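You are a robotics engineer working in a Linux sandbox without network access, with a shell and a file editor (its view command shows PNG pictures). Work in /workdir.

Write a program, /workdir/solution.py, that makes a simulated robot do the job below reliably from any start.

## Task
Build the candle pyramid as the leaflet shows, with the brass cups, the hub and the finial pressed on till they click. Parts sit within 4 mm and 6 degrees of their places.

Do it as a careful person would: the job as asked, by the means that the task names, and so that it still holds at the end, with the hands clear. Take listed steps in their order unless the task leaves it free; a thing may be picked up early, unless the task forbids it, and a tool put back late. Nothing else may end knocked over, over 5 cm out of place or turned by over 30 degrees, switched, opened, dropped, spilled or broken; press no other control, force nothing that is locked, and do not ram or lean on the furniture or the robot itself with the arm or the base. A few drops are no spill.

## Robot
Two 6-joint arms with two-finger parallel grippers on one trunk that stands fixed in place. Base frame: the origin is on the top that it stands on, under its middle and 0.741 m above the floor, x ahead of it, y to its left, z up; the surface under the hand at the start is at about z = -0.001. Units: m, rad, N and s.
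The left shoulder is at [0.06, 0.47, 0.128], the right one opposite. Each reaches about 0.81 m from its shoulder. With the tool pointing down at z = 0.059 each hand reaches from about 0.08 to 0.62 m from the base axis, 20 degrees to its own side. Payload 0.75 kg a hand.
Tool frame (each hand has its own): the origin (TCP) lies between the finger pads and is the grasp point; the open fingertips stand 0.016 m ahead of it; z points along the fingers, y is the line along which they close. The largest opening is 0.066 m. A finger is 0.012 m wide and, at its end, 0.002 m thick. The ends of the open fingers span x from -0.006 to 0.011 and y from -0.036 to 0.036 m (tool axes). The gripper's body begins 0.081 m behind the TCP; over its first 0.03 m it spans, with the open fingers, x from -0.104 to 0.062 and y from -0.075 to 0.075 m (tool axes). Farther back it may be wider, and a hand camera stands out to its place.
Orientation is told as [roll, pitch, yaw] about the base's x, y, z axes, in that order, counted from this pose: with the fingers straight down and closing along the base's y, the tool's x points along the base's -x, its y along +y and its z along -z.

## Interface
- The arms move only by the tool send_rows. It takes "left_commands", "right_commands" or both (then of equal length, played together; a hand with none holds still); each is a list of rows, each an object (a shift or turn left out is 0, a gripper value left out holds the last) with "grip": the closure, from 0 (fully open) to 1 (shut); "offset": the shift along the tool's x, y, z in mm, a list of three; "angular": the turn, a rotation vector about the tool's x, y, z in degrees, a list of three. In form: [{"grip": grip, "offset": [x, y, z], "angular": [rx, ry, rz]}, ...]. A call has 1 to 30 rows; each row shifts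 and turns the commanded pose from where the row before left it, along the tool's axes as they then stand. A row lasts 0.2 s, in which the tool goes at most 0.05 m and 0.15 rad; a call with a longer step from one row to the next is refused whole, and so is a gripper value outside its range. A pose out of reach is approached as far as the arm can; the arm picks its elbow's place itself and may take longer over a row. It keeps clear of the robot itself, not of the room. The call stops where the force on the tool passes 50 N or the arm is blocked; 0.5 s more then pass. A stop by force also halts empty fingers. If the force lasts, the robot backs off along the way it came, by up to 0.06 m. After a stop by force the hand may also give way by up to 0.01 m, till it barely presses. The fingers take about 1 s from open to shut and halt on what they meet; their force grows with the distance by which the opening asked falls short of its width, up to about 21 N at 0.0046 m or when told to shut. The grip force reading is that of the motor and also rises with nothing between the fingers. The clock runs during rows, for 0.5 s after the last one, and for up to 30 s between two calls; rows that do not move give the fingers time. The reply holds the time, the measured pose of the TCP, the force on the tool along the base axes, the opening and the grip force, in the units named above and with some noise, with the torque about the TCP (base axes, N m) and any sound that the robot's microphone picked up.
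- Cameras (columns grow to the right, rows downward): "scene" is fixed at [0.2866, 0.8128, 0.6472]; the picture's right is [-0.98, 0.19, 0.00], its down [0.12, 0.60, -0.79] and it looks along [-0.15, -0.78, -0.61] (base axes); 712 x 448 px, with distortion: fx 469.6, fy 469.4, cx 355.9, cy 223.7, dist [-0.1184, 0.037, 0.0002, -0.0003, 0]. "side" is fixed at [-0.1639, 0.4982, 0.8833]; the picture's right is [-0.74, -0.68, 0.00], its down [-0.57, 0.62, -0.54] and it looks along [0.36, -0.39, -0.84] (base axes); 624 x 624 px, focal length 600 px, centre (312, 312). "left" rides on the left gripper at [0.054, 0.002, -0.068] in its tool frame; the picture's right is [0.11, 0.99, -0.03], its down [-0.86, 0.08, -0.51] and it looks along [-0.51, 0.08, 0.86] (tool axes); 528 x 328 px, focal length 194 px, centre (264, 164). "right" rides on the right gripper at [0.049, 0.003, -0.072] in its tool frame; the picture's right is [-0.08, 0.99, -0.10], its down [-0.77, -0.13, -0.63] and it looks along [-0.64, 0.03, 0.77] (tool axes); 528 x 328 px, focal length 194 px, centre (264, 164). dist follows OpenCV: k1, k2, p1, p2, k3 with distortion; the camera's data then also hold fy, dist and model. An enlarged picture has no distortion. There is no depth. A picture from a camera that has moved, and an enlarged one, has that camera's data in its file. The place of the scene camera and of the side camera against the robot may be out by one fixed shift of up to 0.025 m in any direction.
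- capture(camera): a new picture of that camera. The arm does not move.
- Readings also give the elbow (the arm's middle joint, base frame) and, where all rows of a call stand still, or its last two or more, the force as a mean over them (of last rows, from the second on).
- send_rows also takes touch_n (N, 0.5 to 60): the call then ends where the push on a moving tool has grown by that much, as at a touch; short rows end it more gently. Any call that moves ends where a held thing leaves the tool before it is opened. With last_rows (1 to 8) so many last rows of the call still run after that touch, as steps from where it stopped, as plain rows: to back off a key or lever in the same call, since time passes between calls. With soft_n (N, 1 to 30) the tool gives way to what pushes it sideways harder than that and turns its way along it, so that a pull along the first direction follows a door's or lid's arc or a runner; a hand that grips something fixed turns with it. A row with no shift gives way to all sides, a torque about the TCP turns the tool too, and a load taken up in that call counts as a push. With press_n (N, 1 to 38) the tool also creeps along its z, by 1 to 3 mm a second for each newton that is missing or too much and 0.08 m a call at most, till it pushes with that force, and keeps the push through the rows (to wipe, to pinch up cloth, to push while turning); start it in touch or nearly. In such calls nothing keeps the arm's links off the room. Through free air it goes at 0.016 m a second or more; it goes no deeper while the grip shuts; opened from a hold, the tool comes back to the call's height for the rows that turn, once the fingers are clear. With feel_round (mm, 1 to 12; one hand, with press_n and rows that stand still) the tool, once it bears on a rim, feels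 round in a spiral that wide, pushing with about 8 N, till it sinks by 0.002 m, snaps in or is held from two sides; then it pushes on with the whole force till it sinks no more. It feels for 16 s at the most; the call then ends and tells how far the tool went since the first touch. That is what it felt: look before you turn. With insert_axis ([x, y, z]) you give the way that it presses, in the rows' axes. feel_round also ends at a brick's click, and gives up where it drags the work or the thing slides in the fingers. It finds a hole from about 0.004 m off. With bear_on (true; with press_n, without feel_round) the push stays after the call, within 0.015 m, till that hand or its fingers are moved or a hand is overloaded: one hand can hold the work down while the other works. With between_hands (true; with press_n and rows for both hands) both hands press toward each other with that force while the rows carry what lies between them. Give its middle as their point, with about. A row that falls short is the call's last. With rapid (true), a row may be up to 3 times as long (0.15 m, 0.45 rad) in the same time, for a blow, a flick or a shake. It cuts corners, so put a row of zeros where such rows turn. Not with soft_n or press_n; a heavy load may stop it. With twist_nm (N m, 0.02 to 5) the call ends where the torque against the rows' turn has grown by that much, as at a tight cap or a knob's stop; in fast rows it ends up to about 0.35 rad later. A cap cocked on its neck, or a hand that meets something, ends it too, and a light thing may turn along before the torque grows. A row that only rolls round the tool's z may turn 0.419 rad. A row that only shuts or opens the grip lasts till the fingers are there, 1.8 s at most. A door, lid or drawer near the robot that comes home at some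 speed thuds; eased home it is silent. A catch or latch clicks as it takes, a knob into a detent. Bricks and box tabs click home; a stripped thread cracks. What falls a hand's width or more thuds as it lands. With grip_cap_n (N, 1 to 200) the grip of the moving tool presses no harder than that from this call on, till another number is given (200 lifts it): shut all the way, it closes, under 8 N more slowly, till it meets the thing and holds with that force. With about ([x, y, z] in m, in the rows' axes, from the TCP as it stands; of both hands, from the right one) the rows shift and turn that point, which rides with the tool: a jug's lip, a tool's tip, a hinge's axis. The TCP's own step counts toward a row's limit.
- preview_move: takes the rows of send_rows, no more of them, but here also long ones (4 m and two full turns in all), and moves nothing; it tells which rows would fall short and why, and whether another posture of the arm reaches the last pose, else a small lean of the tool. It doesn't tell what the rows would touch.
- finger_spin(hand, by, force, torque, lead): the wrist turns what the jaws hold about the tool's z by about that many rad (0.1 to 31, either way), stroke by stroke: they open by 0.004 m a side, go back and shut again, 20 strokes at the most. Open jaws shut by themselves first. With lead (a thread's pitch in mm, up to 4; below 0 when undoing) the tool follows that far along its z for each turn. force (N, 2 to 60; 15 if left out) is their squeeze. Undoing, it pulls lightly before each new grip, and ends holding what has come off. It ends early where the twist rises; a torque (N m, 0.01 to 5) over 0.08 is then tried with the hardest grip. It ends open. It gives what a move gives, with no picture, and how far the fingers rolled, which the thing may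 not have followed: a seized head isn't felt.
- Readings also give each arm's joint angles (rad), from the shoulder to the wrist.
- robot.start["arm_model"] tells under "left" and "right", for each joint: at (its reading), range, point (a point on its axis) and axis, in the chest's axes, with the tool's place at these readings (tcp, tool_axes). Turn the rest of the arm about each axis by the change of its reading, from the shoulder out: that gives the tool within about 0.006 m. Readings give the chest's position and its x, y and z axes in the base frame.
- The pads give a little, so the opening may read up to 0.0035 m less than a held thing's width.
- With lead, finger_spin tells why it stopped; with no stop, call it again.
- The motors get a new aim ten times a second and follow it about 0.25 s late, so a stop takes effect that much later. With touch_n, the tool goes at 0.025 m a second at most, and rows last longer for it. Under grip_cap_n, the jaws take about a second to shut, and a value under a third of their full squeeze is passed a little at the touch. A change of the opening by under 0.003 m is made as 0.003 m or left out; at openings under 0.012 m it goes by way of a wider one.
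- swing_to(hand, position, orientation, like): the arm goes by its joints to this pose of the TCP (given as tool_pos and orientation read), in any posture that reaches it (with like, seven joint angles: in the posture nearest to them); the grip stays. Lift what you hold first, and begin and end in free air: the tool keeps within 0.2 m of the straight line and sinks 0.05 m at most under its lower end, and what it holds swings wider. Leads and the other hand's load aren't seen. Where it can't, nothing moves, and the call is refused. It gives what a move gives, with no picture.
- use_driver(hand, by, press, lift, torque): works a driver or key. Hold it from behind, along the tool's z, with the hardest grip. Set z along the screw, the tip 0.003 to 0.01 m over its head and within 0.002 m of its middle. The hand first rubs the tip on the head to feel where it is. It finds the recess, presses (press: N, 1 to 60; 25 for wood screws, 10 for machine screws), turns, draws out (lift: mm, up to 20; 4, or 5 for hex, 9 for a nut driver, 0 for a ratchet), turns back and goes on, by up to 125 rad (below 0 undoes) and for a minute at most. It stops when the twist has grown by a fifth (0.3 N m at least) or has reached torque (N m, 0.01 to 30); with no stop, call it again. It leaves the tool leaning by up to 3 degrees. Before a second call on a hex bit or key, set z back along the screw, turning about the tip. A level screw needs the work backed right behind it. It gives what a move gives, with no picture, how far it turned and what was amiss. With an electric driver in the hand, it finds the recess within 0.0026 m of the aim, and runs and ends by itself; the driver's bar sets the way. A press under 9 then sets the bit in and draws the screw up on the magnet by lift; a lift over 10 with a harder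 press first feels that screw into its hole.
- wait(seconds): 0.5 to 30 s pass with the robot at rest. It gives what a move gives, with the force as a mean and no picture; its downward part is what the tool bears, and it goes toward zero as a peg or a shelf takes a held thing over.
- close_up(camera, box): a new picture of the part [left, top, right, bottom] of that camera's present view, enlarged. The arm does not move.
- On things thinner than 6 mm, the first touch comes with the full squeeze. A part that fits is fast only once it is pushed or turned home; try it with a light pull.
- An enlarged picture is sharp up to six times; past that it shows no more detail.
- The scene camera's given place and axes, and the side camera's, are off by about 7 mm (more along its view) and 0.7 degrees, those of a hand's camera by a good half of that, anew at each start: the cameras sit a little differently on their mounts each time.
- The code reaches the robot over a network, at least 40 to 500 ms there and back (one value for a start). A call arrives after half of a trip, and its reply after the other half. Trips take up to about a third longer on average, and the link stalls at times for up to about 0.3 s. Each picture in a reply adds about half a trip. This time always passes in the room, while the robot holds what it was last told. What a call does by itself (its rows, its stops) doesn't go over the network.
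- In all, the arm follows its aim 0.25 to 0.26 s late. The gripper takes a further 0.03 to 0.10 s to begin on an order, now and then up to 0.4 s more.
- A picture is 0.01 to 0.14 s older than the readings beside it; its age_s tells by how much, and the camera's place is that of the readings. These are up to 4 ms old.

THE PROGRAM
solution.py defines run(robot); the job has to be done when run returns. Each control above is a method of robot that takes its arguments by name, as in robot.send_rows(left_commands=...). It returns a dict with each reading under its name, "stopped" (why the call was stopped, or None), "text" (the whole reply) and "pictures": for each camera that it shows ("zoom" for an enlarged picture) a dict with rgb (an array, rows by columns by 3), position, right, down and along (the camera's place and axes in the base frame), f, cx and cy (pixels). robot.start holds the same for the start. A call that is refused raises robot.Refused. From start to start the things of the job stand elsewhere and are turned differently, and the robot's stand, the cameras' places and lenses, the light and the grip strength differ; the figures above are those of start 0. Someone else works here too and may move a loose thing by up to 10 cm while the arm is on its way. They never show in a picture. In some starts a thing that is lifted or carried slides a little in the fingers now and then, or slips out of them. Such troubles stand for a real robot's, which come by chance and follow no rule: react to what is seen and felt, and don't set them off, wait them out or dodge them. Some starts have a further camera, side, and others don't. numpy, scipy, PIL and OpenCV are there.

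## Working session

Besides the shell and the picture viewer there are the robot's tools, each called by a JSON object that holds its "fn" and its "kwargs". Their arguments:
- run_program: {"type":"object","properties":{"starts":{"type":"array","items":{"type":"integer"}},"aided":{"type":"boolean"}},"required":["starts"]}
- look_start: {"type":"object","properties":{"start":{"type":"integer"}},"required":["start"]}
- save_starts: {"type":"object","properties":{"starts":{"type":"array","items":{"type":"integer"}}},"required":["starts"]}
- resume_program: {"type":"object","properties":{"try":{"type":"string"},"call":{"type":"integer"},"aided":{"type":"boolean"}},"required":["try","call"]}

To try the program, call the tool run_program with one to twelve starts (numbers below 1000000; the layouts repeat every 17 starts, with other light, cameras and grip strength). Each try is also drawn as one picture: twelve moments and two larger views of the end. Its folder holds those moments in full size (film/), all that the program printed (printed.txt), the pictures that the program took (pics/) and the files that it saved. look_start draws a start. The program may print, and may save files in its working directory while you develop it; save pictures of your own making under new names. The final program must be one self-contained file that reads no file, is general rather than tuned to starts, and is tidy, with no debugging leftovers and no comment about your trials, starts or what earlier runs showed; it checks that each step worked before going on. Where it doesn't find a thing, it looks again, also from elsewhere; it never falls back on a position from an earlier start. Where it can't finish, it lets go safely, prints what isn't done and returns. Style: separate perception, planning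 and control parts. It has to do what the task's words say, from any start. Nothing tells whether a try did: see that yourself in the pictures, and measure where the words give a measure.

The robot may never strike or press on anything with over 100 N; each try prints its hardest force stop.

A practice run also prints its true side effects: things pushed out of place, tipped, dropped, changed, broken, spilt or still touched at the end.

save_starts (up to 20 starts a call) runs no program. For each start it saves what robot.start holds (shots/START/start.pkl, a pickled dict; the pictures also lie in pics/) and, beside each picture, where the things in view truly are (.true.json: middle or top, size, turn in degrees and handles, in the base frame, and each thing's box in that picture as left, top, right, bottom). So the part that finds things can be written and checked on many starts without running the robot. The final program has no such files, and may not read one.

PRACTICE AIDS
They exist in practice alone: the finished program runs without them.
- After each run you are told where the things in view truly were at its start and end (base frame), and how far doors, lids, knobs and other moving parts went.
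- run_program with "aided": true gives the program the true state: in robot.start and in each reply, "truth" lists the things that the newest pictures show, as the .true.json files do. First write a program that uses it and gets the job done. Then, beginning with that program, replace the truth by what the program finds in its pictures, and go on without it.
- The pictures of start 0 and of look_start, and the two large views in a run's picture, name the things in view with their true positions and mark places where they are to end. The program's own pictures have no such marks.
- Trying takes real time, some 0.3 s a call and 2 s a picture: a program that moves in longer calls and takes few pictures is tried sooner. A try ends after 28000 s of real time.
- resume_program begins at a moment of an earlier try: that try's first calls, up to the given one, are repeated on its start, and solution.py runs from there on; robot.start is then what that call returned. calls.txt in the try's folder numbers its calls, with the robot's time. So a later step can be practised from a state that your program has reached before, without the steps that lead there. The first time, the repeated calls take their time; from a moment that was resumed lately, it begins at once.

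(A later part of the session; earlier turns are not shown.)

```bash
cd /workdir && ls && wc -l src/*.py && cat src/h_planning.py
```

```text
dev
mk.sh
pics
runs
shots
solution.py
src
start0
view
   150 src/a_geometry.py
   173 src/b_solids.py
   152 src/c_kit.py
    81 src/d_body.py
   195 src/e_belief.py
   210 src/f_pictures.py
   215 src/g_finding.py
   297 src/h_planning.py
   167 src/i_control.py
   158 src/j_job.py
   281 src/k_build.py
  2079 total


# ======================================================================================
# Planning: free space, routes, places to look from, and grips.
# ======================================================================================

FAR, HOVER, REGRIP_COST = 40.0, 25.0, 2.5
ESCAPES = [UP, *(spin[:3] @ turn_y(slant * DEG)[:, 2] for slant in (40, 85) for spin in spins(8))]
JOINT_LEVERS = np.array([520, 520, 380, 240, 240, 110])
WALL = Shape([box((690, 900), (-900, 900), (0, 900), 200), box((560, 900), (-900, 900), (430, 900), 200)], grain=200)
REAR = Shape([box((-400, -22), (-288, 288), (0, 900), 200)], grain=200)
UNSEEN = Shape([box((0, 900), (-600, 600), (0, 170), 200), box((450, 900), (-600, 600), (0, 270), 200)], grain=200)


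def parked(chain):
    return chain.solve(shift(260, 400 * SIDES[chain.side], 290) @ FINGERS_DOWN)


def travel(a, b):
    """About how far the hand moves between two sets of joint angles."""
    return norm((b - a) * JOINT_LEVERS, axis=-1)


class Space:
    """What one arm, and the thing it holds, has to keep clear of.

    For work on a part, that part and the other arm are left out, and there has to be room to travel off.
    """

    def __init__(self, scene, chain, part=None):
        self.chain = chain
        self.loads = [thing for thing in scene.things if thing.parent is chain and thing is not part]
        other = next(other for other in scene.chains if other is not chain)
        fixtures = (MAST, WALL, REAR) if scene.surveyed else (MAST, WALL, REAR, UNSEEN)
        bodies = scene.bodies(part, *self.loads) + chain.stand() + other.stand()
        shunned = [Body(None, shape, np.eye(4)) for shape in fixtures]
        if not part:
            bodies, shunned = bodies + shunned, other.bodies(other.joints, FULL_GAP)
        self.berths = np.repeat([0.0, 8 if part else 25], [len(bodies), len(shunned)])
        bodies += shunned
        self.shapes = [body.shape for body in bodies]
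        self.into = inverse(np.array([body.pose for body in bodies]))
        self.centres = np.array([shape.centre for shape in self.shapes])[:, None]
        self.extents = np.array([shape.extent for shape in self.shapes])[:, None]

    def clearance_of(self, owner, shape, poses):
        points, slack = apply(poses, shape.skin), max(0.0, 0.4 * (shape.grain - 8))
        result = np.minimum(points[..., 2].min(1), FAR)
        outside = np.maximum(abs(apply(self.into, apply(poses, shape.centre[None])[:, 0]) - self.centres) - self.extents, 0)
        near = norm(outside, axis=2) < shape.radius + FAR + self.berths[:, None]
        near[self.shapes.index(REAR)] &= owner is self.chain
        for i in np.flatnonzero(near.any(1)):
            local = apply(self.into[i], points[near[i]])
            close = (abs(local - self.centres[i]) < self.extents[i] + FAR / 2 + self.berths[i] + slack).all(2)
            gaps = np.full(close.shape, FAR)
            gaps[close] = self.shapes[i].distance(local[close]) - self.berths[i] - slack
            result[near[i]] = np.minimum(result[near[i]], gaps.min(1))
        return result

    def clearance(self, joints, gap):
        """The room left round the arm and its load, for each set of joint angles."""
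        bodies = self.chain.bodies(joints, gap)[:-1]
        bodies += [Body(load, load.kind.shape, self.chain.tool(joints) @ load.value) for load in self.loads]
        return np.minimum.reduce([self.clearance_of(*body) for body in bodies])

    def passable(self, a, b, margin):
        path = np.linspace(a, b, int(travel(a, b) / 14) + 2)
        return all(self.clearance(part, self.chain.gap).min() > margin for part in (path[::5], path))

    def ladder(self, joints):
        """Poses that lead from this one up into the open; at a slant where that makes more room and nothing touches."""
        rungs, rooms = [joints], [self.clearance(joints[None], self.chain.gap)[0]]
        for step in (15, 25, 30, 40, 40, 50, 50):
            tool = self.chain.tool(rungs[-1])
            ways = self.chain.solve(np.array([shift(*step * way) @ tool for way in (ESCAPES if rooms[-1] > 0 else [UP])]))
            ways = np.vstack([ways[in_range(ways, 0.7)], rungs[-1] - np.eye(6)[1] * 0.6 * step / JOINT_LEVERS[1]])
            room = self.clearance(ways, self.chain.gap)
            order = np.argsort(-np.minimum(room, 18) - 0.5 * self.chain.tool(ways)[:, 2, 3])
            best = next((i for i in order[:4] if self.passable(rungs[-1], ways[i], min(5.0, rooms[-1] - 2))), None)
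            if best is None:
                break
            rungs.append(ways[best])
            rooms.append(room[best])
        return rungs, rooms

    def route(self, goal):
        """Joint angles that lead up, across and down to the goal, or None."""
        (up, room_up), (down, room_down) = self.ladder(self.chain.joints), self.ladder(goal)
        pairs = sorted(itertools.product(range(len(up)), range(len(down))), key=sum)
        for margin, detour in ((15, []), (7, []), (7, [parked(self.chain)])):
            for i, j in pairs:
                across = [up[i], *detour, down[j]]
                if min(room_up[i], room_down[j]) > margin and all(self.passable(a, b, margin) for a, b in zip(across, across[1:])):
                    return up[:i] + across + down[:j][::-1]
        return None


def vantage_points(chain, target, distances, elevations, count=3000):
    """Random joint angles with which the hand's camera looks at the target."""
    azimuth, roll = dice.uniform(0, 2 * math.pi, (2, count))
    cameras = shift(*target) @ turn_z(azimuth) @ turn_y(-(90 + dice.uniform(*elevations, count)) * DEG)
    cameras[:, :3, 3] -= cameras[:, :3, 2] * dice.uniform(*distances, (count, 1))
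    cameras = cameras @ turn_z(roll) @ turn_x(dice.uniform(-0.3, -0.1, count)) @ turn_y(dice.uniform(-0.3, 0.3, count))
    joints = chain.solve(cameras @ inverse(chain.camera.value))
    return joints[in_range(joints) & (abs(joints[:, 3]) < 1.7)]


def calibration_views(scene, chain, base):
    """Looks at the base, those first whose outcome is least sure."""
    joints = vantage_points(chain, base.centre(), (250, 400), (40, 88))[:120]
    joints = joints[Space(scene, chain).clearance(joints, FULL_GAP) > 16]

    def surprise(angles):
        slope = base.jacobian_in(View(chain, {chain: (angles, FULL_GAP)}, chain.lens))
        return np.linalg.slogdet(doubt(0.4, 0.2) + slope @ scene.belief.covariance @ slope.T)[1]

    return sorted(joints, key=surprise, reverse=True)


def clear_views(space, points, screens, posture, distance, elevation, unlike=()):
    """Looks at the points from about this distance and elevation, the clearest first.

    `unlike` holds eye positions whose line of sight should not be repeated.
    """
    chain, target = space.chain, points.mean(0)
    joints = np.vstack([chain.joints, vantage_points(chain, target, (0.7 * distance, 1.7 * distance), (10, 88))])
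    sight = (chain.tool(joints) @ chain.camera.value)[:, :3, 3] - target
    costs = ((np.arcsin(unit(sight)[:, 2]) / DEG - elevation) / 25) ** 2 + (np.log(norm(sight, axis=1) / distance) / 0.6) ** 2
    costs += travel(chain.joints, joints) / 1500
    for eye in unlike:
        costs += 2 * ramp(unit(sight) @ unit(eye - target), 0.6, 1)
    batches = np.array_split(costs.argsort(), len(costs) // 60 + 1)
    free = (i for batch in batches for i in batch[space.clearance(joints[batch], FULL_GAP) > 16])
    order = list(itertools.islice(free, 25))
    for i in order:
        view = View(chain, {**posture, chain: (joints[i], FULL_GAP)}, chain.lens)
        costs[i] += 5 * (1 - view.shows(points, screens).mean())
    return joints[sorted(order, key=lambda i: costs[i])]


Grip = namedtuple("Grip", "chain pinch pose")
Stop = namedtuple("Stop", "pose lift seat")
Move = namedtuple("Move", "chain pinch hold stop spin")


def grips_of(kind, chain):
    """The ways to hold a part such that only the finger pads touch it."""
    for pinch, flip, pitch in itertools.product(kind.pinches, spins(1 if kind.symmetry > 2 else 2), range(-180, 180, 10)):
        pose = shift(pinch.x, 0, pinch.z) @ turn_x(pinch.roll * DEG) @ turn_y(pitch * DEG) @ flip @ FINGERS_DOWN
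        pose = pose @ shift(*-PINCH_POINT * chain.size) @ rise(-1.8 * pinch.tight)
        skin = apply(inverse(pose), kind.shape.skin) / chain.size
        beyond_pads = abs(skin[:, 1]) > pinch.width / 2 / chain.size + 0.5
        room = [finger.distance(skin[beyond_pads] - (0, sign * pinch.width / 2 / chain.size, 0)).min(initial=FAR)
                for sign, finger in FINGERS.items()]
        if min(room) > 0.5 and PALM.distance(skin).min() > 8:
            yield Grip(chain, pinch, pose)


def like_turns(kind):
    """The turns that leave a part the same to the fingers and to its seat."""
    turns = spins(ROUND if kind.symmetry > 2 else kind.symmetry)
    return np.vstack([turns, turns @ rise(2 * kind.shape.centre[2]) @ FINGERS_DOWN]) if kind.reversible else turns


def open_gap(chain, pinch):
    return min(FULL_GAP, pinch.width / chain.size + (8 if pinch.tight else 13))


def awkwardness(chain, tools, lifts, reserve=0.0):
    """A cost for working at these tool poses and straight above them; infinite where the arm cannot."""
    costs = 1.2 * np.arccos(np.clip(-tools[..., 2, 2], -1, 1)) ** 2 + 12 * tools[..., 2, 1] ** 2
    upright = (tools[..., 2, 2] < 0.3 * (reserve - 1)) & (abs(tools[..., 2, 1]) < 0.72)
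    low = tools[upright]
    high = low.copy()
    high[:, 2, 3] += np.broadcast_to(lifts, upright.shape)[upright]
    joints = chain.solve(np.array([low, high]))
    tight = ramp(joints, JOINT_RANGE[0] + 0.35, JOINT_RANGE[0]) + ramp(joints, JOINT_RANGE[1] - 0.2, JOINT_RANGE[1])
    costs[upright] += np.where(in_range(joints, reserve).all(0), 0.8 * (tight.max(0) ** 2).sum(1), np.inf)
    return np.where(upright, costs, np.inf)


def cheapest_chain(costs, goals):
    """Stops and grips, by turns, from stop 0 to one of the goals, given the cost of each grip at each stop."""
    reached, trail, best, steps = np.r_[0, np.full(len(costs) - 1, np.inf)], [], np.inf, None
    for _ in range(4):
        holding = reached[:, None] + costs
        arriving = holding.min(0) + costs + REGRIP_COST
        reached = arriving.min(1)
        trail.append((holding.argmin(0), arriving.argmin(1)))
        if reached[goals].min() < best:
            best, steps = reached[goals].min(), [goals[reached[goals].argmin()]]
            for source, grip in trail[::-1]:
                steps = [source[grip[steps[0]]], grip[steps[0]], *steps]
    return steps


def lay_bys(scene, thing, rests):
    """Ways to set a part down on the bare table, near either arm and between them."""
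    kind, places = thing.kind, lattice(range(60, 470, 15), range(-500, 500, 15), [8])
    bodies = scene.bodies(thing) + [Body(None, MAST, np.eye(4))] + [body for chain in scene.chains for body in chain.stand()]
    room = np.minimum.reduce([shape.distance(apply(inverse(pose), places)) for _, shape, pose in bodies])
    for wish in ((150, 0), (200, 200), (200, -200), (400, 400), (400, -400)):
        place = places[(np.minimum(room, kind.shape.radius + 35) - 0.2 * norm(places[:, :2] - wish, axis=1)).argmax()]
        for rest in rests:
            rest = shift(*-apply(rest, kind.shape.centre)[:2], 0) @ rest
            for spin in spins(1 if kind.symmetry > 2 and abs(rest[2, 2]) > 0.99 else 8):
                yield Stop(shift(*place[:2], 0) @ spin @ rest, HOVER, None)


def lift_for(kind):
    """How far a part has to rise to be clear of any seat it may be in."""
    return max(HOVER, *(step.depth + 8 for step in STEPS if step.kind is kind))


def plan_move(scene, thing, goals):
    """The first move on the best way to bring a thing, held or not, to one of the goals; or None.

    The more setbacks the thing has met with, the more the choice is left to chance.
    """
    turns = like_turns(thing.kind)
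    stops = [Stop(thing.pose(), lift_for(thing.kind), None), *goals, *lay_bys(scene, thing, thing.kind.firm_rests)]
    held = [Grip(thing.parent, thing.pinch, inverse(thing.value))] if thing.parent in scene.chains else []
    grips = held + [grip for chain in scene.chains for grip in grips_of(thing.kind, chain)]
    spaces = {chain: Space(scene, chain, thing) for chain in scene.chains}
    poses, lifts = np.array([stop.pose @ turns for stop in stops]), np.array([[stop.lift] for stop in stops])
    leeway = (np.arange(len(grips)) < len(held)) * 0.6
    costs = np.stack([awkwardness(grip.chain, poses @ grip.pose, lifts, reserve) + grip.pinch.cost / 2
                      for grip, reserve in zip(grips, leeway)], 1)
    costs += 0.3 * max(0, thing.setbacks - 1) * (dice.random(costs.shape[:2] + (1,)) + dice.random(len(turns)))
    if held:
        costs[0], costs[0, 0, 0] = np.inf, 0
    least, checked = costs.min(2), {(0, 0)} if held else set()
    while steps := cheapest_chain(least, np.arange(1, 1 + len(goals))):
        unchecked = {(steps[i + side], steps[i]) for i in range(1, len(steps), 2) for side in (-1, 1)} - checked
        if not unchecked:
            grip, (take, leave) = grips[steps[1]], turns[costs[steps[:3:2], steps[1]].argmin(1)]
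            return Move(grip.chain, grip.pinch, take @ grip.pose, stops[steps[2]], leave @ inverse(take))
        for s, g in unchecked:
            chain, pinch, pose = grips[g]
            usable = np.isfinite(costs[s, g])
            tools = np.vstack([rise(share * stops[s].lift) @ poses[s, usable] @ pose for share in (0, 0.5, 1)])
            room = spaces[chain].clearance(chain.solve(tools), open_gap(chain, pinch)).reshape(3, -1)
            costs[s, g, usable] += np.where(room.min(0) > 0.7 - 2 * leeway[g], 2.5 * (ramp(room, 10, 0) ** 2).mean(0), np.inf)
            least[s, g] = costs[s, g].min()
        checked |= unchecked
    return None


class Seat(namedtuple("Seat", "host step index")):
    """Where a part belongs."""

    def pose(self):
        return self.host.pose() @ self.step.places[self.index]

    def stop(self):
        return Stop(self.pose(), self.step.depth + 14, self)

    def guides(self, scene):
        """The things that the part has to find on its way in."""
        return scene.of(TURNTABLE) + scene.of(PILLAR) if self.step.kind is BEAM else [self.host]

    def gates(self, scene):
        """For each mouth or tip on the way in: the pose to head for, and the height above it where they meet."""
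        pose = self.pose()
        if self.step.kind is not BEAM:
            return [(pose, self.step.depth)]
        shaft, *pegs = (apply(inverse(pose) @ guide.pose(), 2 * guide.kind.shape.centre * UP) for guide in self.guides(scene))
        (x, y, _), (run, side, _) = np.mean(pegs, 0), pegs[1] - pegs[0]
        spin = turn_z(math.atan(side / run))
        return [(pose @ shift(*shaft[:2], 0) @ spin, shaft[2]), (pose @ shift(x, y, 0) @ spin, PEG)]


def free_seats(scene, step):
    taken = [(part.seat.host, part.seat.index) for part in scene.of(step.kind) if part.seat]
    return [Seat(host, step, index) for host in scene.of(step.host) for index in range(len(step.places))
            if (host, index) not in taken]


def plan_turn(scene, seats, chain):
    """How to turn the rotor by a vane till one of the seats faces away from this arm, where it reaches farthest.

    Gives the vane, the grip and the rotor's motions on the way; or None.
    """
    hub = seats[0].host
    away = (hub.pose() - chain.shoulder())[:3, 3]
    needed = min((math.atan2(*(away @ seat.pose()[:3, 1::-1])) for seat in seats), key=abs)
    if abs(needed) < 15 * DEG:
        return None
    options = list(itertools.product(scene.with_riders(hub)[1:], [grip for arm in scene.chains for grip in grips_of(VANE, arm)]))
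    for angle in np.clip(needed, -1.2, 1.2) * np.array([1, 0.7, 0.4]):
        arc = hub.pose() @ turn_z(np.linspace(0, angle, 13)) @ inverse(hub.pose())
        costs = [awkwardness(grip.chain, arc @ vane.pose() @ grip.pose, HOVER).max() + grip.pinch.cost for vane, grip in options]
        for vane, grip in (options[i] for i in np.argsort(costs) if np.isfinite(costs[i])):
            joints = grip.chain.solve(vane.pose() @ grip.pose)[None]
            if Space(scene, grip.chain, vane).clearance(joints, open_gap(grip.chain, grip.pinch))[0] > 1.5:
                return vane, grip, arc
    return None
```

```bash
cd /workdir && cat src/i_control.py
```

```text
# ======================================================================================
# Control. The joints are soft and have friction, so each aim leads its joint by a little.
# ======================================================================================

FRICTION_LEAD = np.array([4.7, 10, 7, 1.2, 1.2, 5]) * 1e-3
JOINT_GIVE = np.array([4, 3.6, 3.8, 12, 11, 15]) * 1e-6
TOUCH = 4.5
TRAVEL_PACE, CARRY_PACE, WORK_PACE, NEAR_ENOUGH = 55, 35, 6, 12
READING_SIGNS = {"left": np.array([-1, 1, 1, -1, 1, -1]), "right": np.ones(6)}


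class Setback(Exception):
    """A step did not go as planned; it may be tried again."""


def sag(joints):
    """How far the arm's own weight turns each joint past its aim."""
    angles = joints[1], joints[1] + joints[2], joints[3], joints[4]
    (upper, lower, roll, bend), (co_upper, co_lower, co_roll, co_bend) = np.sin(angles), np.cos(angles)
    elbow = 11.2 * lower + 2.2 * (lower * co_bend + co_lower * co_roll * bend)
    return 1e-3 * np.array([0, elbow + 19 * upper + 3.3 * co_upper, elbow, -9 * lower * roll * bend,
                            7.5 * (co_lower * bend + lower * co_roll * co_bend), 0])


class Arm:
    def __init__(self, robot, scene, chain):
        self.robot, self.scene, self.chain, self.side = robot, scene, chain, chain.side
        self.command, self.in_step = read_tool(robot.start, self.side), False
        self.bearing, self.clicks = 0.0, 0

    @property
    def load(self):
        return next((thing for thing in self.scene.things if thing.parent is self.chain), None)

    def call(self, control, **arguments):
        try:
            return getattr(self.robot, control)(**arguments)
        except self.robot.Refused as refusal:
            self.in_step = False
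            raise Setback(f"a call was refused: {refusal}") from refusal

    def take(self, reply):
        self.clicks += any(sound in str(reply.get("heard")) for sound in ("click", "snap"))
        self.bearing = reply[f"{self.side}_contact_force"][2]
        for chain in self.scene.chains:
            chain.read(reply)
        if reply["stopped"]:
            self.command, self.in_step = read_tool(reply, self.side), False
            raise Setback(reply["stopped"])

    def send(self, aims, gap=None):
        """Commands these joint angles, a row for each unless the step is too long for one."""
        rows, previous = [], joints_for(self.command)
        for aim in aims:
            step = twist_of(inverse(self.command) @ link_poses(aim)[-1])
            parts = int(max(norm(step[:3]) / 45, norm(step[3:]) / 0.135)) + 1
            for pose in link_poses(np.linspace(previous, aim, parts + 1)[1:])[-1]:
                step = twist_of(inverse(self.command) @ pose)
                offset, angular = step[:3].round(1), (step[3:] / DEG).round(2)
                self.command = self.command @ nudge(np.r_[offset, angular * DEG])
                rows.append({"offset": offset.tolist(), "angular": angular.tolist()})
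            previous = aim
        if gap is not None:
            rows[0]["grip"] = float(np.clip(1 - gap / FULL_GAP, 0, 1))
        for first in range(0, len(rows), 30):
            self.take(self.call("send_rows", **{f"{self.side}_commands": rows[first:first + 30]}))

    def set_gap(self, gap):
        self.send([joints_for(self.command)] * 3, gap)

    def get_in_step(self):
        """Rows add up from the last command, which the robot may have cut short; naming it outright settles it."""
        if self.in_step:
            return
        aim = self.chain.joints - sag(self.chain.joints)
        self.command, self.in_step = link_poses(aim)[-1], True
        with suppress(self.robot.Refused):
            self.take(self.robot.swing_to(
                hand=self.side, position=((self.command[:3, 3] + shoulder_of(self.side)) / 1000).tolist(),
                orientation=Rotation.from_matrix((self.command @ FINGERS_DOWN)[:3, :3]).as_euler("xyz").tolist(),
                like=np.insert(aim * READING_SIGNS[self.side], 2, 0).tolist()))

    def follow(self, path, pace):
        """Moves through these joint angles, easing in and out, by up to `pace` millimetres a row."""
        path = np.array(path)
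        if not (np.isfinite(path).all() and in_range(path[-1], reserve=1)):
            raise Setback("a pose is out of reach")
        self.get_in_step()
        marks = np.r_[0, np.cumsum(travel(path[:-1], path[1:]))]
        stations = [0.0]
        while stations[-1] < marks[-1]:
            stations.append(stations[-1] + min(pace, 4 + 0.7 * stations[-1], 1.5 + 0.35 * (marks[-1] - stations[-1])))
        joints = np.array([np.interp(stations, marks, angles) for angles in path.T]).T
        leads = FRICTION_LEAD * np.round(np.clip(np.diff(joints, axis=0) / 4e-4, -1, 1))
        self.send([angles - sag(angles) + lead for angles, lead in zip(joints[1:], leads)])

    def go(self, goal):
        """Travels to about these joint angles round all that is known; tells whether it got there."""
        for _ in range(2):
            if travel(self.chain.joints, goal) > NEAR_ENOUGH and (path := Space(self.scene, self.chain).route(goal)):
                self.follow(path, CARRY_PACE if self.load else TRAVEL_PACE)
                self.in_step = False
            else:
                break
        return travel(self.chain.joints, goal) <= NEAR_ENOUGH

    def slide(self, tool):
        """Moves the tool in a straight line, a short way or straight up or down."""
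        start = self.chain.pose()
        twist = twist_of(inverse(start) @ tool)
        if norm((tool - start)[:2, 3]) > 30 or norm(twist[3:]) > 20 * DEG:
            raise Setback(f"the {self.side} hand is not where its work is")
        shares = np.linspace(0, 1, int(norm(twist[:3]) / 5) + 2)
        self.follow(self.chain.solve(np.array([start @ nudge(share * twist) for share in shares])), WORK_PACE)

    def lift(self, height):
        self.slide(rise(height) @ self.chain.pose())

    def miss(self, tool, point):
        """How far this point of the hand is from where that tool pose puts it."""
        return apply(tool, point) - apply(self.chain.pose(), point)

    def edge(self, move, point, force):
        """Shifts the aim for this point of the hand, sparing the sticky waist, and bears down there by so much more."""
        self.get_in_step()
        screws = self.chain.screws(self.chain.joints, apply(self.chain.pose(), point))
        step = np.linalg.lstsq(screws[:, 1:] * np.repeat([1, 25], 3)[:, None], np.r_[move, 0, 0, 0], rcond=None)[0]
        start = joints_for(self.command)
        aim = start + np.r_[0, step] - force * JOINT_GIVE * screws[2] / self.chain.size
        if not in_range(aim, reserve=1.3):
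            raise Setback("a pose is out of reach")
        self.send([(start + aim) / 2, aim])

    def sink(self, tool, point, stride, limit=TOUCH):
        """Lowers the hand to this pose, steering on the way, till it bears with `limit` newtons or something clicks.

        Tells how high above the pose it ends.
        """
        miss, steered, gained, pushed, clicks = self.miss(tool, point), np.zeros(2), 0.0, 0.0, self.clicks
        for _ in range(40):
            if miss[2] > -0.7 or self.bearing > limit or pushed > limit + 8 or self.clicks > clicks:
                break
            steering = np.clip(steered + 0.7 * miss[:2], -5, 5) - steered
            drop, push = (gained, 4) if self.bearing > TOUCH else (min(stride, 0.5 - miss[2]), 0)
            self.edge(np.r_[steering, -drop], point, push)
            before, miss = miss, self.miss(tool, point)
            steered, gained, pushed = steered + steering, miss[2] - before[2], pushed + push
        return -miss[2]

    def let_up(self):
        self.send(np.linspace(joints_for(self.command), self.chain.joints - sag(self.chain.joints), 4)[1:])

    def photograph(self, points=None):
        """A picture from the hand's camera: all of its view, or the part round these points."""
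        if points is None:
            data = self.call("capture", camera=self.side)["pictures"][self.side]
        else:
            view = View(self.chain, self.scene.posture(), self.chain.lens)
            pixels = np.clip(view.project(points), 0, view.size)
            half = view.size * np.clip(((np.ptp(pixels, axis=0) + 24) / view.size).max(), 1 / 6, 1) / 2
            middle = np.clip((pixels.min(0) + pixels.max(0)) / 2, half, view.size - half)
            frame = [int(round(edge)) for edge in (*(middle - half), *(middle + half))]
            data = self.call("close_up", camera=self.side, box=frame)["pictures"]["zoom"]
        self.chain.joints = joints_for(read_camera(data, self.side) @ inverse(self.chain.bracket))
        return Picture(self.chain, self.scene.posture(), data)
```

```bash
cd /workdir && cat src/j_job.py
```

```text
# ======================================================================================
# The job: looking round.
# ======================================================================================

OVERVIEW = ((130, 300, 130, 75), (150, 200, 130, 60), (260, 320, 140, 55), (400, 330, 130, 75), (410, 220, 130, 60),
            (280, 200, 130, 75), (540, 30, 230, 45))


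def area_round(thing, half):
    return thing.centre()[:2] + np.array([[-half], [half]])


class Lookout:
    """Moves the cameras about to calibrate the arms and to find things."""

    def __init__(self, robot):
        self.scene = Scene(robot.start)
        self.arms = [Arm(robot, self.scene, chain) for chain in self.scene.chains]
        self.base = self.scene.add(BASE)

    def other(self, arm):
        return self.arms[arm is self.arms[0]]

    def make_room(self, arm):
        other = self.other(arm)
        if not other.load:
            other.go(parked(other.chain))

    def go(self, arm, goals):
        """Goes to the first of these joint angles to which there is a way."""
        self.make_room(arm)
        if not any(arm.go(goal) for goal in goals[:8]):
            raise Setback(f"the {arm.side} arm finds no free way")

    def park(self):
        for arm in 2 * sorted(self.arms, key=lambda arm: -arm.chain.pose()[1, 3] * SIDES[arm.side]):
            arm.go(parked(arm.chain))

    def face(self, arm, points, distance, elevation, unlike=(), without=()):
        """Brings the arm's camera to where it has a clear view of the points."""
        self.make_room(arm)
        eyes = [picture.pose()[:3, 3] for picture in unlike]
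        self.go(arm, clear_views(Space(self.scene, arm.chain), points, self.scene.bodies(*without), self.scene.posture(),
                                 distance, elevation, eyes))
        if arm.chain.gap < FULL_GAP - 5 and not arm.load:
            arm.set_gap(FULL_GAP)

    def overlook(self, arm, place, half, elevation, unlike=()):
        """A picture of the square of this half width round a place on the table."""
        points = lattice(*(middle + np.linspace(-half, half, 5) for middle in place), [20])
        self.face(arm, points, 300, elevation, unlike, self.scene.things)
        return arm.photograph(points)

    def find_base(self):
        pictures, self.base.lost = [], True
        for arm in self.arms * 3:
            pictures.append(self.overlook(arm, (320, 0), 200, 75, pictures))
            for pose in self.scene.finds(BASE, pictures[-1:], WORK_AREA, 1):
                close = arm.photograph(apply(pose, BASE.shape.skin))
                fits = [fit(BASE.shape, pose @ spin, doubt(3, 2), [close], []) for spin in spins(8)[:4]]
                pose, matches = max(fits, key=lambda result: quality(result[1]))
                level = shift(*pose[:2, 3], 0) @ turn_z(math.atan2(pose[1, 0], pose[0, 0]))
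                self.base.put(None, level, doubt((50, 50, 0.05), (0.02, 0.02, 20)))
                self.scene.belief.learn([sighting_of(self.base, match) for match in matches])
                return arm
        raise Setback("the base is not to be seen")

    def calibrate(self):
        self.park()
        first = self.find_base()
        for arm in (first, self.other(first)):
            good = 0
            self.make_room(arm)
            for _ in range(18):
                self.go(arm, calibration_views(self.scene, arm.chain, self.base))
                margin = 1.5 if good < 3 else 1.1
                picture = arm.photograph(apply(self.base.pose(), margin * BASE.shape.skin))
                good += self.scene.observe(self.base, [picture]) > GOOD_MATCH
                if good == 11:
                    break
            else:
                raise Setback(f"the {arm.side} arm could not be calibrated")

    def overview(self):
        pictures = []
        for arm in self.arms:
            for x, y, half, elevation in OVERVIEW:
                pictures.append(self.overlook(arm, (x, y * SIDES[arm.side]), half, elevation, pictures[-2:]))
            arm.chain.gain = balance([picture.raw for picture in pictures[-len(OVERVIEW):]])
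        return pictures

    def review(self):
        """Looks over the whole table and finds each loose thing that is lost or no longer where it was."""
        pictures = self.overview()
        for thing in self.scene.things:
            if thing.kind.colour == GREY and not thing.lost and not self.scene.still_there(thing, pictures):
                self.scene.locate([thing], pictures, WORK_AREA)
        for kind in dict.fromkeys(thing.kind for thing in self.scene.things if thing.lost):
            self.scene.locate([thing for thing in self.scene.of(kind) if thing.lost], pictures, WORK_AREA)

    def survey(self):
        """Finds all things; those that are easiest to tell come first, so that they explain their pixels."""
        if self.scene.things == [self.base]:
            for kind in (leaflet_kind(self.scene.chains[0].size), VANE_TRAY, CANDLE_TRAY,
                         TURNTABLE, VANE, HUB, BEAM, PILLAR, CANDLE, FINIAL, CUP):
                for _ in range(kind.count):
                    self.scene.add(kind)
        self.review()
        for thing in self.scene.things:
            if thing.lost:
                raise Setback(f"a {thing.kind.name} is not to be seen")
        self.scene.surveyed = True

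    def nearest(self, thing):
        """The free arm that is nearest to the thing."""
        return min(self.arms, key=lambda arm: (bool(arm.load), norm(arm.chain.shoulder()[:3, 3] - thing.centre())))

    def close_looks(self, arm, thing, count=2):
        points, pictures = scattered(thing.skin(), 40), []
        for _ in range(count):
            self.face(arm, points, 110 + thing.kind.shape.radius, 45, pictures, [thing])
            pictures.append(arm.photograph(points))
        return pictures

    def seek(self, thing, half):
        """Looks for a lost thing in the square of this half width round its last place or, with None, everywhere."""
        if half is None:
            return self.review()
        pictures = []
        for _ in range(3):
            pictures.append(self.overlook(self.nearest(thing), thing.centre()[:2], half, 65, pictures))
        return self.scene.locate([thing], pictures, area_round(thing, half))

    def inspect(self, thing):
        """Measures where a loose thing is and gives the pictures. If it is gone, searches ever more widely."""
        for half in (130, 220, None, 0)[min(thing.setbacks // 2, 2):]:
            if not thing.lost:
                thing.stir(1.5, 2)
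                pictures = self.close_looks(self.nearest(thing), thing)
                match = self.scene.observe(thing, pictures)
                if match < SURE_MATCH and self.scene.locate([thing], pictures, area_round(thing, 40)):
                    match = self.scene.observe(thing, pictures)
                if match > (GOOD_MATCH + SURE_MATCH) / 2:
                    return pictures
            thing.lost = True
            if half != 0:
                self.seek(thing, half)
        raise Setback(f"the {thing.kind.name} is not to be seen")

    def check_pyramid(self):
        """Measures anew where the base stands and how the rotor is turned."""
        self.park()
        self.scene.respin(self.base, self.inspect(self.base), 8)
        for hub in self.scene.of(HUB):
            if hub.seat:
                self.scene.respin(hub, self.close_looks(self.nearest(hub), hub), 240)
```

```bash
cd /workdir && cat src/k_build.py
```

```text
# ======================================================================================
# The job: building.
# ======================================================================================

TRIES = 10
ENTRY_FORCE, PINCHED_FORCE, HARDEST_FORCE = 9, 26, 40
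ENTRY_OFFSETS = ((0, 0), (0, 0), (1.2, 0), (-1.2, 0), (0, 1.2), (0, -1.2))
SEAT_TOLERANCE = np.array([3, 5 * DEG])


def slip_doubt(thing, share):
    """How a held part may sit differently in the fingers: it slides along the pads and pivots between them."""
    return share ** 2 * doubt((2, 0.5, 3), (1.5, 5, 1.5), inverse(thing.value) @ shift(*PINCH_POINT))


def round_mouth(pose, depth, kind):
    """Points round the place where a part meets its seat."""
    reach = min(kind.shape.extent[1], 12) + 3
    length = kind.shape.extent[0] if kind is BEAM else reach
    return apply(pose, lattice(np.linspace(-length, length, 3), (-reach, 0, reach), depth + np.array([1, 6, 12])))


class Builder:
    def __init__(self, robot):
        self.lookout = Lookout(robot)
        self.scene, self.arms = self.lookout.scene, self.lookout.arms
        self.seat_in_doubt = False

    def build(self):
        self.persist(self.lookout.calibrate)
        self.persist(self.lookout.survey)
        for step in STEPS:
            while free_seats(self.scene, step):
                self.persist(self.add_part, step)

    def missing(self):
        return [step.kind.name for step in STEPS if sum(bool(part.seat) for part in self.scene.of(step.kind)) < step.kind.count]

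    def persist(self, action, *arguments):
        for tries_left in reversed(range(TRIES)):
            try:
                self.recover()
                return action(*arguments)
            except Setback as setback:
                if not tries_left:
                    raise
                print(f"Trying again, as {setback}.")

    def recover(self):
        """Stops pushing, and gives up for lost what is no longer in the fingers."""
        for arm in self.arms:
            if arm.bearing > TOUCH:
                arm.let_up()
            if part := arm.load:
                arm.set_gap(0)
                if not self.holds(arm):
                    part.put(None, part.pose(), doubt(5, 10))
                    part.lost = True

    def holds(self, arm):
        return -4.5 < arm.chain.gap - arm.load.pinch.width / arm.chain.size < 2.5 and arm.chain.gap > 2

    def goals(self, step):
        """The free seats; of those that would be in each other's way, the farthest."""
        seats = free_seats(self.scene, step)
        if step.kind is not VANE:
            seats = [max(seats, key=lambda seat: norm((seat.pose() - self.arms[0].chain.shoulder())[:2, 3]))]
        return [seat.stop() for seat in seats]

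    def plan(self, part, step):
        """The arm and its next move for this part. The rotor is turned where that brings a vane's seat within reach."""
        move = plan_move(self.scene, part, self.goals(step))
        for _ in range(3):
            if part.kind is VANE and part.parent is None and not (move and move.stop.seat):
                if turning := plan_turn(self.scene, free_seats(self.scene, step), self.lookout.nearest(part).chain):
                    self.turn_rotor(*turning)
                    move = plan_move(self.scene, part, self.goals(step))
        if move is None:
            raise Setback(f"there is no way to bring the {part.kind.name} to its place")
        return self.arm_of(move.chain), move

    def arm_of(self, chain):
        return self.arms[self.scene.chains.index(chain)]

    def turn_rotor(self, vane, grip, arc):
        """Leads a vane round between the fingers without pinching it."""
        arm, hub = self.arm_of(grip.chain), vane.parent
        self.seat_in_doubt = True
        hub.loosen(doubt(0.2, (0.3, 0.3, 4)))
        tool = self.straddle(vane, arm, grip.pinch, grip.pose)
        arm.set_gap(grip.pinch.width + 7)
        arm.follow(arm.chain.solve(arc @ tool), WORK_PACE)
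        hub.put(hub.parent, arc[-1] @ hub.pose(), doubt(1, (0.3, 0.3, 8)))
        arm.set_gap(open_gap(arm.chain, grip.pinch))
        arm.lift(HOVER)
        self.scene.respin(hub, [arm.photograph(np.vstack([hub.skin(), vane.skin()]))], 240)
        self.seat_in_doubt = False

    def add_part(self, step):
        loose = [part for part in self.scene.of(step.kind) if not part.seat]
        part = max(loose, key=lambda part: (part.parent is not None, part.lost, part.setbacks))
        try:
            if self.seat_in_doubt:
                self.lookout.check_pyramid()
                self.seat_in_doubt = False
            if part.setbacks % 3 == 2:
                self.lay_aside()
            self.bring(part, step)
        except Setback:
            part.setbacks += 1
            raise

    def bring(self, part, step):
        """Brings a part to its seat, by way of the table where it needs another grip or the other hand."""
        for _ in range(5):
            if part.parent not in self.scene.chains:
                self.lookout.inspect(part)
                self.pick(part, *self.plan(part, step))
            arm, move = self.plan(part, step)
            if move.stop.seat:
                return self.fit_in(part, arm, move.stop.seat, move.spin)
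            self.set_down(part, arm, move.stop.pose @ move.spin)
        raise Setback(f"the {part.kind.name} does not get nearer to its place")

    def straddle(self, part, arm, pinch, hold):
        """Brings the open fingers down on both sides of a part and gives the tool's pose there."""
        self.lookout.go(arm, [arm.chain.solve(rise(HOVER) @ part.pose() @ hold)])
        arm.set_gap(open_gap(arm.chain, pinch))
        part.stir(0.7, 0.7)
        if self.scene.observe(part, [arm.photograph(part.skin())]) < GOOD_MATCH:
            raise Setback(f"the {part.kind.name} is not under the fingers")
        tool = part.pose() @ hold
        arm.slide(rise(9) @ tool)
        arm.sink(tool, PINCH_POINT, 2.5)
        return tool

    def pick(self, part, arm, move):
        self.straddle(part, arm, move.pinch, move.hold)
        arm.set_gap(0)
        part.put(arm.chain, part.pose(), doubt(0.1, 0.1))
        part.pinch = move.pinch
        if not self.holds(arm):
            self.release(part, arm)
            raise Setback(f"the fingers missed the {part.kind.name}")
        arm.lift(lift_for(part.kind))
        self.check_hold(part, arm, 1)

    def check_hold(self, part, arm, share):
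        """Measures how the part sits in the fingers. Tells whether the hand's camera could make it out."""
        if not self.holds(arm):
            raise Setback(f"the {part.kind.name} has left the fingers")
        picture = arm.photograph(np.vstack([part.skin(), part.skin() - 10 * UP]))
        for share in (share, 3):
            part.loosen(slip_doubt(part, share))
            if self.scene.observe(part, [picture]) > GOOD_MATCH:
                return True
        return False

    def release(self, part, arm):
        arm.let_up()
        part.put(None, part.pose(), level_doubt(part.kind, part.pose(), 2, 5))
        arm.set_gap(open_gap(arm.chain, part.pinch))
        arm.lift(HOVER)

    def set_down(self, part, arm, pose):
        self.lookout.go(arm, [arm.chain.solve(rise(HOVER) @ pose @ inverse(part.value))])
        self.check_hold(part, arm, 0.5)
        tool, point = pose @ inverse(part.value), apply(part.value, part.kind.shape.centre)
        arm.slide(rise(4) @ tool)
        arm.sink(tool, point, 2.5)
        self.release(part, arm)

    def lay_aside(self, anyhow=False):
        """Sets down what the hands hold so that it rests or, if that may be anyhow, as it hangs."""
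        for arm in self.arms:
            if part := arm.load:
                hanging = rise(-part.skin()[:, 2].min()) @ part.pose()
                moves = (plan_move(self.scene, part, list(lay_bys(self.scene, part, rests)))
                         for rests in [part.kind.firm_rests, [hanging]][:1 + anyhow])
                if move := next(filter(None, moves), None):
                    self.set_down(part, arm, move.stop.pose @ move.spin)

    def watch(self, part, arm, seat):
        """Measures the hovering part against its seat; where the hand's own camera leaves doubt, the other one helps."""
        onlooker, guides = self.lookout.other(arm), seat.guides(self.scene)
        self.lookout.base.stir((1, 1, 0.7), (0.1, 0.1, 0.3))
        for guide in guides:
            guide.loosen(doubt(0.2, (0.3, 0.3, 8 if guide.kind is HUB else 0)) * (guide.kind is not BASE))
        unseen = [] if self.check_hold(part, arm, 0.5) else [part]
        pictures = [arm.photograph(np.vstack([guide.skin() for guide in guides]))]
        unseen += [guide for guide in guides if self.scene.observe(guide, pictures) < GOOD_MATCH]
        for elevation in (40, 25):
            if unseen or max(self.scene.spread(part, guide) for guide in guides) > 0.7:
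                mouth = round_mouth(*seat.gates(self.scene)[0], part.kind)
                with suppress(Setback):
                    self.lookout.face(onlooker, mouth, 110 + part.kind.shape.radius, elevation, pictures)
                    pictures.append(onlooker.photograph(np.vstack([mouth - 25 * UP, part.skin()])))
                    seen = [thing for thing in (*guides, part) if self.scene.observe(thing, pictures[-1:]) > GOOD_MATCH]
                    unseen = [thing for thing in unseen if thing not in seen]
        self.lookout.make_room(arm)
        if unseen:
            raise Setback(f"the {unseen[0].kind.name} is not where it should be")

    def enter(self, part, arm, seat, spin, gate):
        """Lines the part up over a mouth or tip and starts it in, trying round about if it is blocked."""
        pose, depth = seat.gates(self.scene)[gate]
        for offset in ENTRY_OFFSETS:
            tool, tip = pose @ shift(*offset, depth) @ spin @ inverse(part.value), (part.value @ inverse(spin))[:3, 3]
            deepest = arm.chain.solve(rise(-depth) @ tool)[None]
            if not Space(self.scene, arm.chain, part).clearance(deepest, arm.chain.gap)[0] > -2.5:
                raise Setback(f"the {part.kind.name} sits badly in the fingers")
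            arm.slide(rise(8) @ tool)
            if arm.sink(rise(-4) @ tool, tip, 2.5, ENTRY_FORCE) < 1.6:
                return
            arm.lift(12)
            self.check_hold(part, arm, 0.3)
        raise Setback(f"the {part.kind.name} does not go in")

    def fit_in(self, part, arm, seat, spin):
        self.lookout.go(arm, [arm.chain.solve(seat.pose() @ rise(seat.stop().lift) @ spin @ inverse(part.value))])
        self.seat_in_doubt, clicks = True, arm.clicks
        self.watch(part, arm, seat)
        for gate in range(len(seat.gates(self.scene))):
            self.enter(part, arm, seat, spin, gate)
        tool, tip = seat.gates(self.scene)[-1][0] @ spin @ inverse(part.value), (part.value @ inverse(spin))[:3, 3]
        if arm.clicks == clicks:
            arm.sink(rise(-5) @ tool, tip, 3, PINCHED_FORCE if part.kind.crown else ENTRY_FORCE)
        self.release(part, arm)
        self.confirm(part, seat, spin, arm, clicks)
        part.seat, self.seat_in_doubt = seat, False

    def misfit(self, part, seat, spin, pictures):
        """Measures how far the part is from sitting right, in tolerances; infinite if it is not seen there."""
        place = seat.pose() @ spin
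        part.put(seat.host, place, doubt((0.7, 0.7, 4), 3, inverse(spin)))
        if self.scene.observe(part, pictures) < GOOD_MATCH:
            return math.inf
        error = inverse(seat.pose()) @ part.pose() @ inverse(spin)
        return max((norm(error[:3, 3]), angle_between(error[:3, 2], UP)) / SEAT_TOLERANCE)

    def stamp(self, part, arm, place):
        """Presses a part home from above, with the lowest corners of the fingertips."""
        crown, hand = part.kind.crown, arm.chain.pose()
        corner = min(TIP_CORNERS * arm.chain.size, key=lambda point: apply(hand, point)[2])
        touching, home = (shift(*apply(pose, crown.z * UP) - apply(hand, corner)) @ hand for pose in (part.pose(), place))
        arm.slide(rise(12) @ touching)
        arm.set_gap(crown.gap)
        arm.sink(rise(-5) @ touching, corner, 2.5)
        arm.sink(rise(-10) @ home, corner, 2.5, HARDEST_FORCE)
        arm.let_up()
        arm.set_gap(open_gap(arm.chain, part.pinch))
        arm.slide(hand)

    def confirm(self, part, seat, spin, arm, clicks):
        """Makes sure that the part just let go of sits right and, if it is one that clicks, has clicked."""
        misfit = self.misfit(part, seat, spin, [arm.photograph(part.skin())])
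        for _ in range(3):
            if part.kind.crown and arm.clicks == clicks and misfit < 4:
                self.stamp(part, arm, seat.pose())
                misfit = self.misfit(part, seat, spin, [arm.photograph(part.skin())])
        if misfit > 1:
            with suppress(Setback):
                misfit = self.misfit(part, seat, spin, self.lookout.close_looks(arm, part))
        allowed = 1 if not part.kind.crown else 2 if arm.clicks > clicks else 0.3
        if misfit > allowed:
            part.put(None, part.pose(), level_doubt(part.kind, part.pose(), 2, 5))
            raise Setback(f"the {part.kind.name} does not sit right")


def run(robot):
    builder = Builder(robot)
    try:
        builder.build()
    except Setback as setback:
        print(f"Giving up, as {setback}. Not done: {', '.join(builder.missing())}.")
        with suppress(Setback):
            builder.persist(builder.lay_aside, True)
    with suppress(Setback):
        builder.lookout.park()
```

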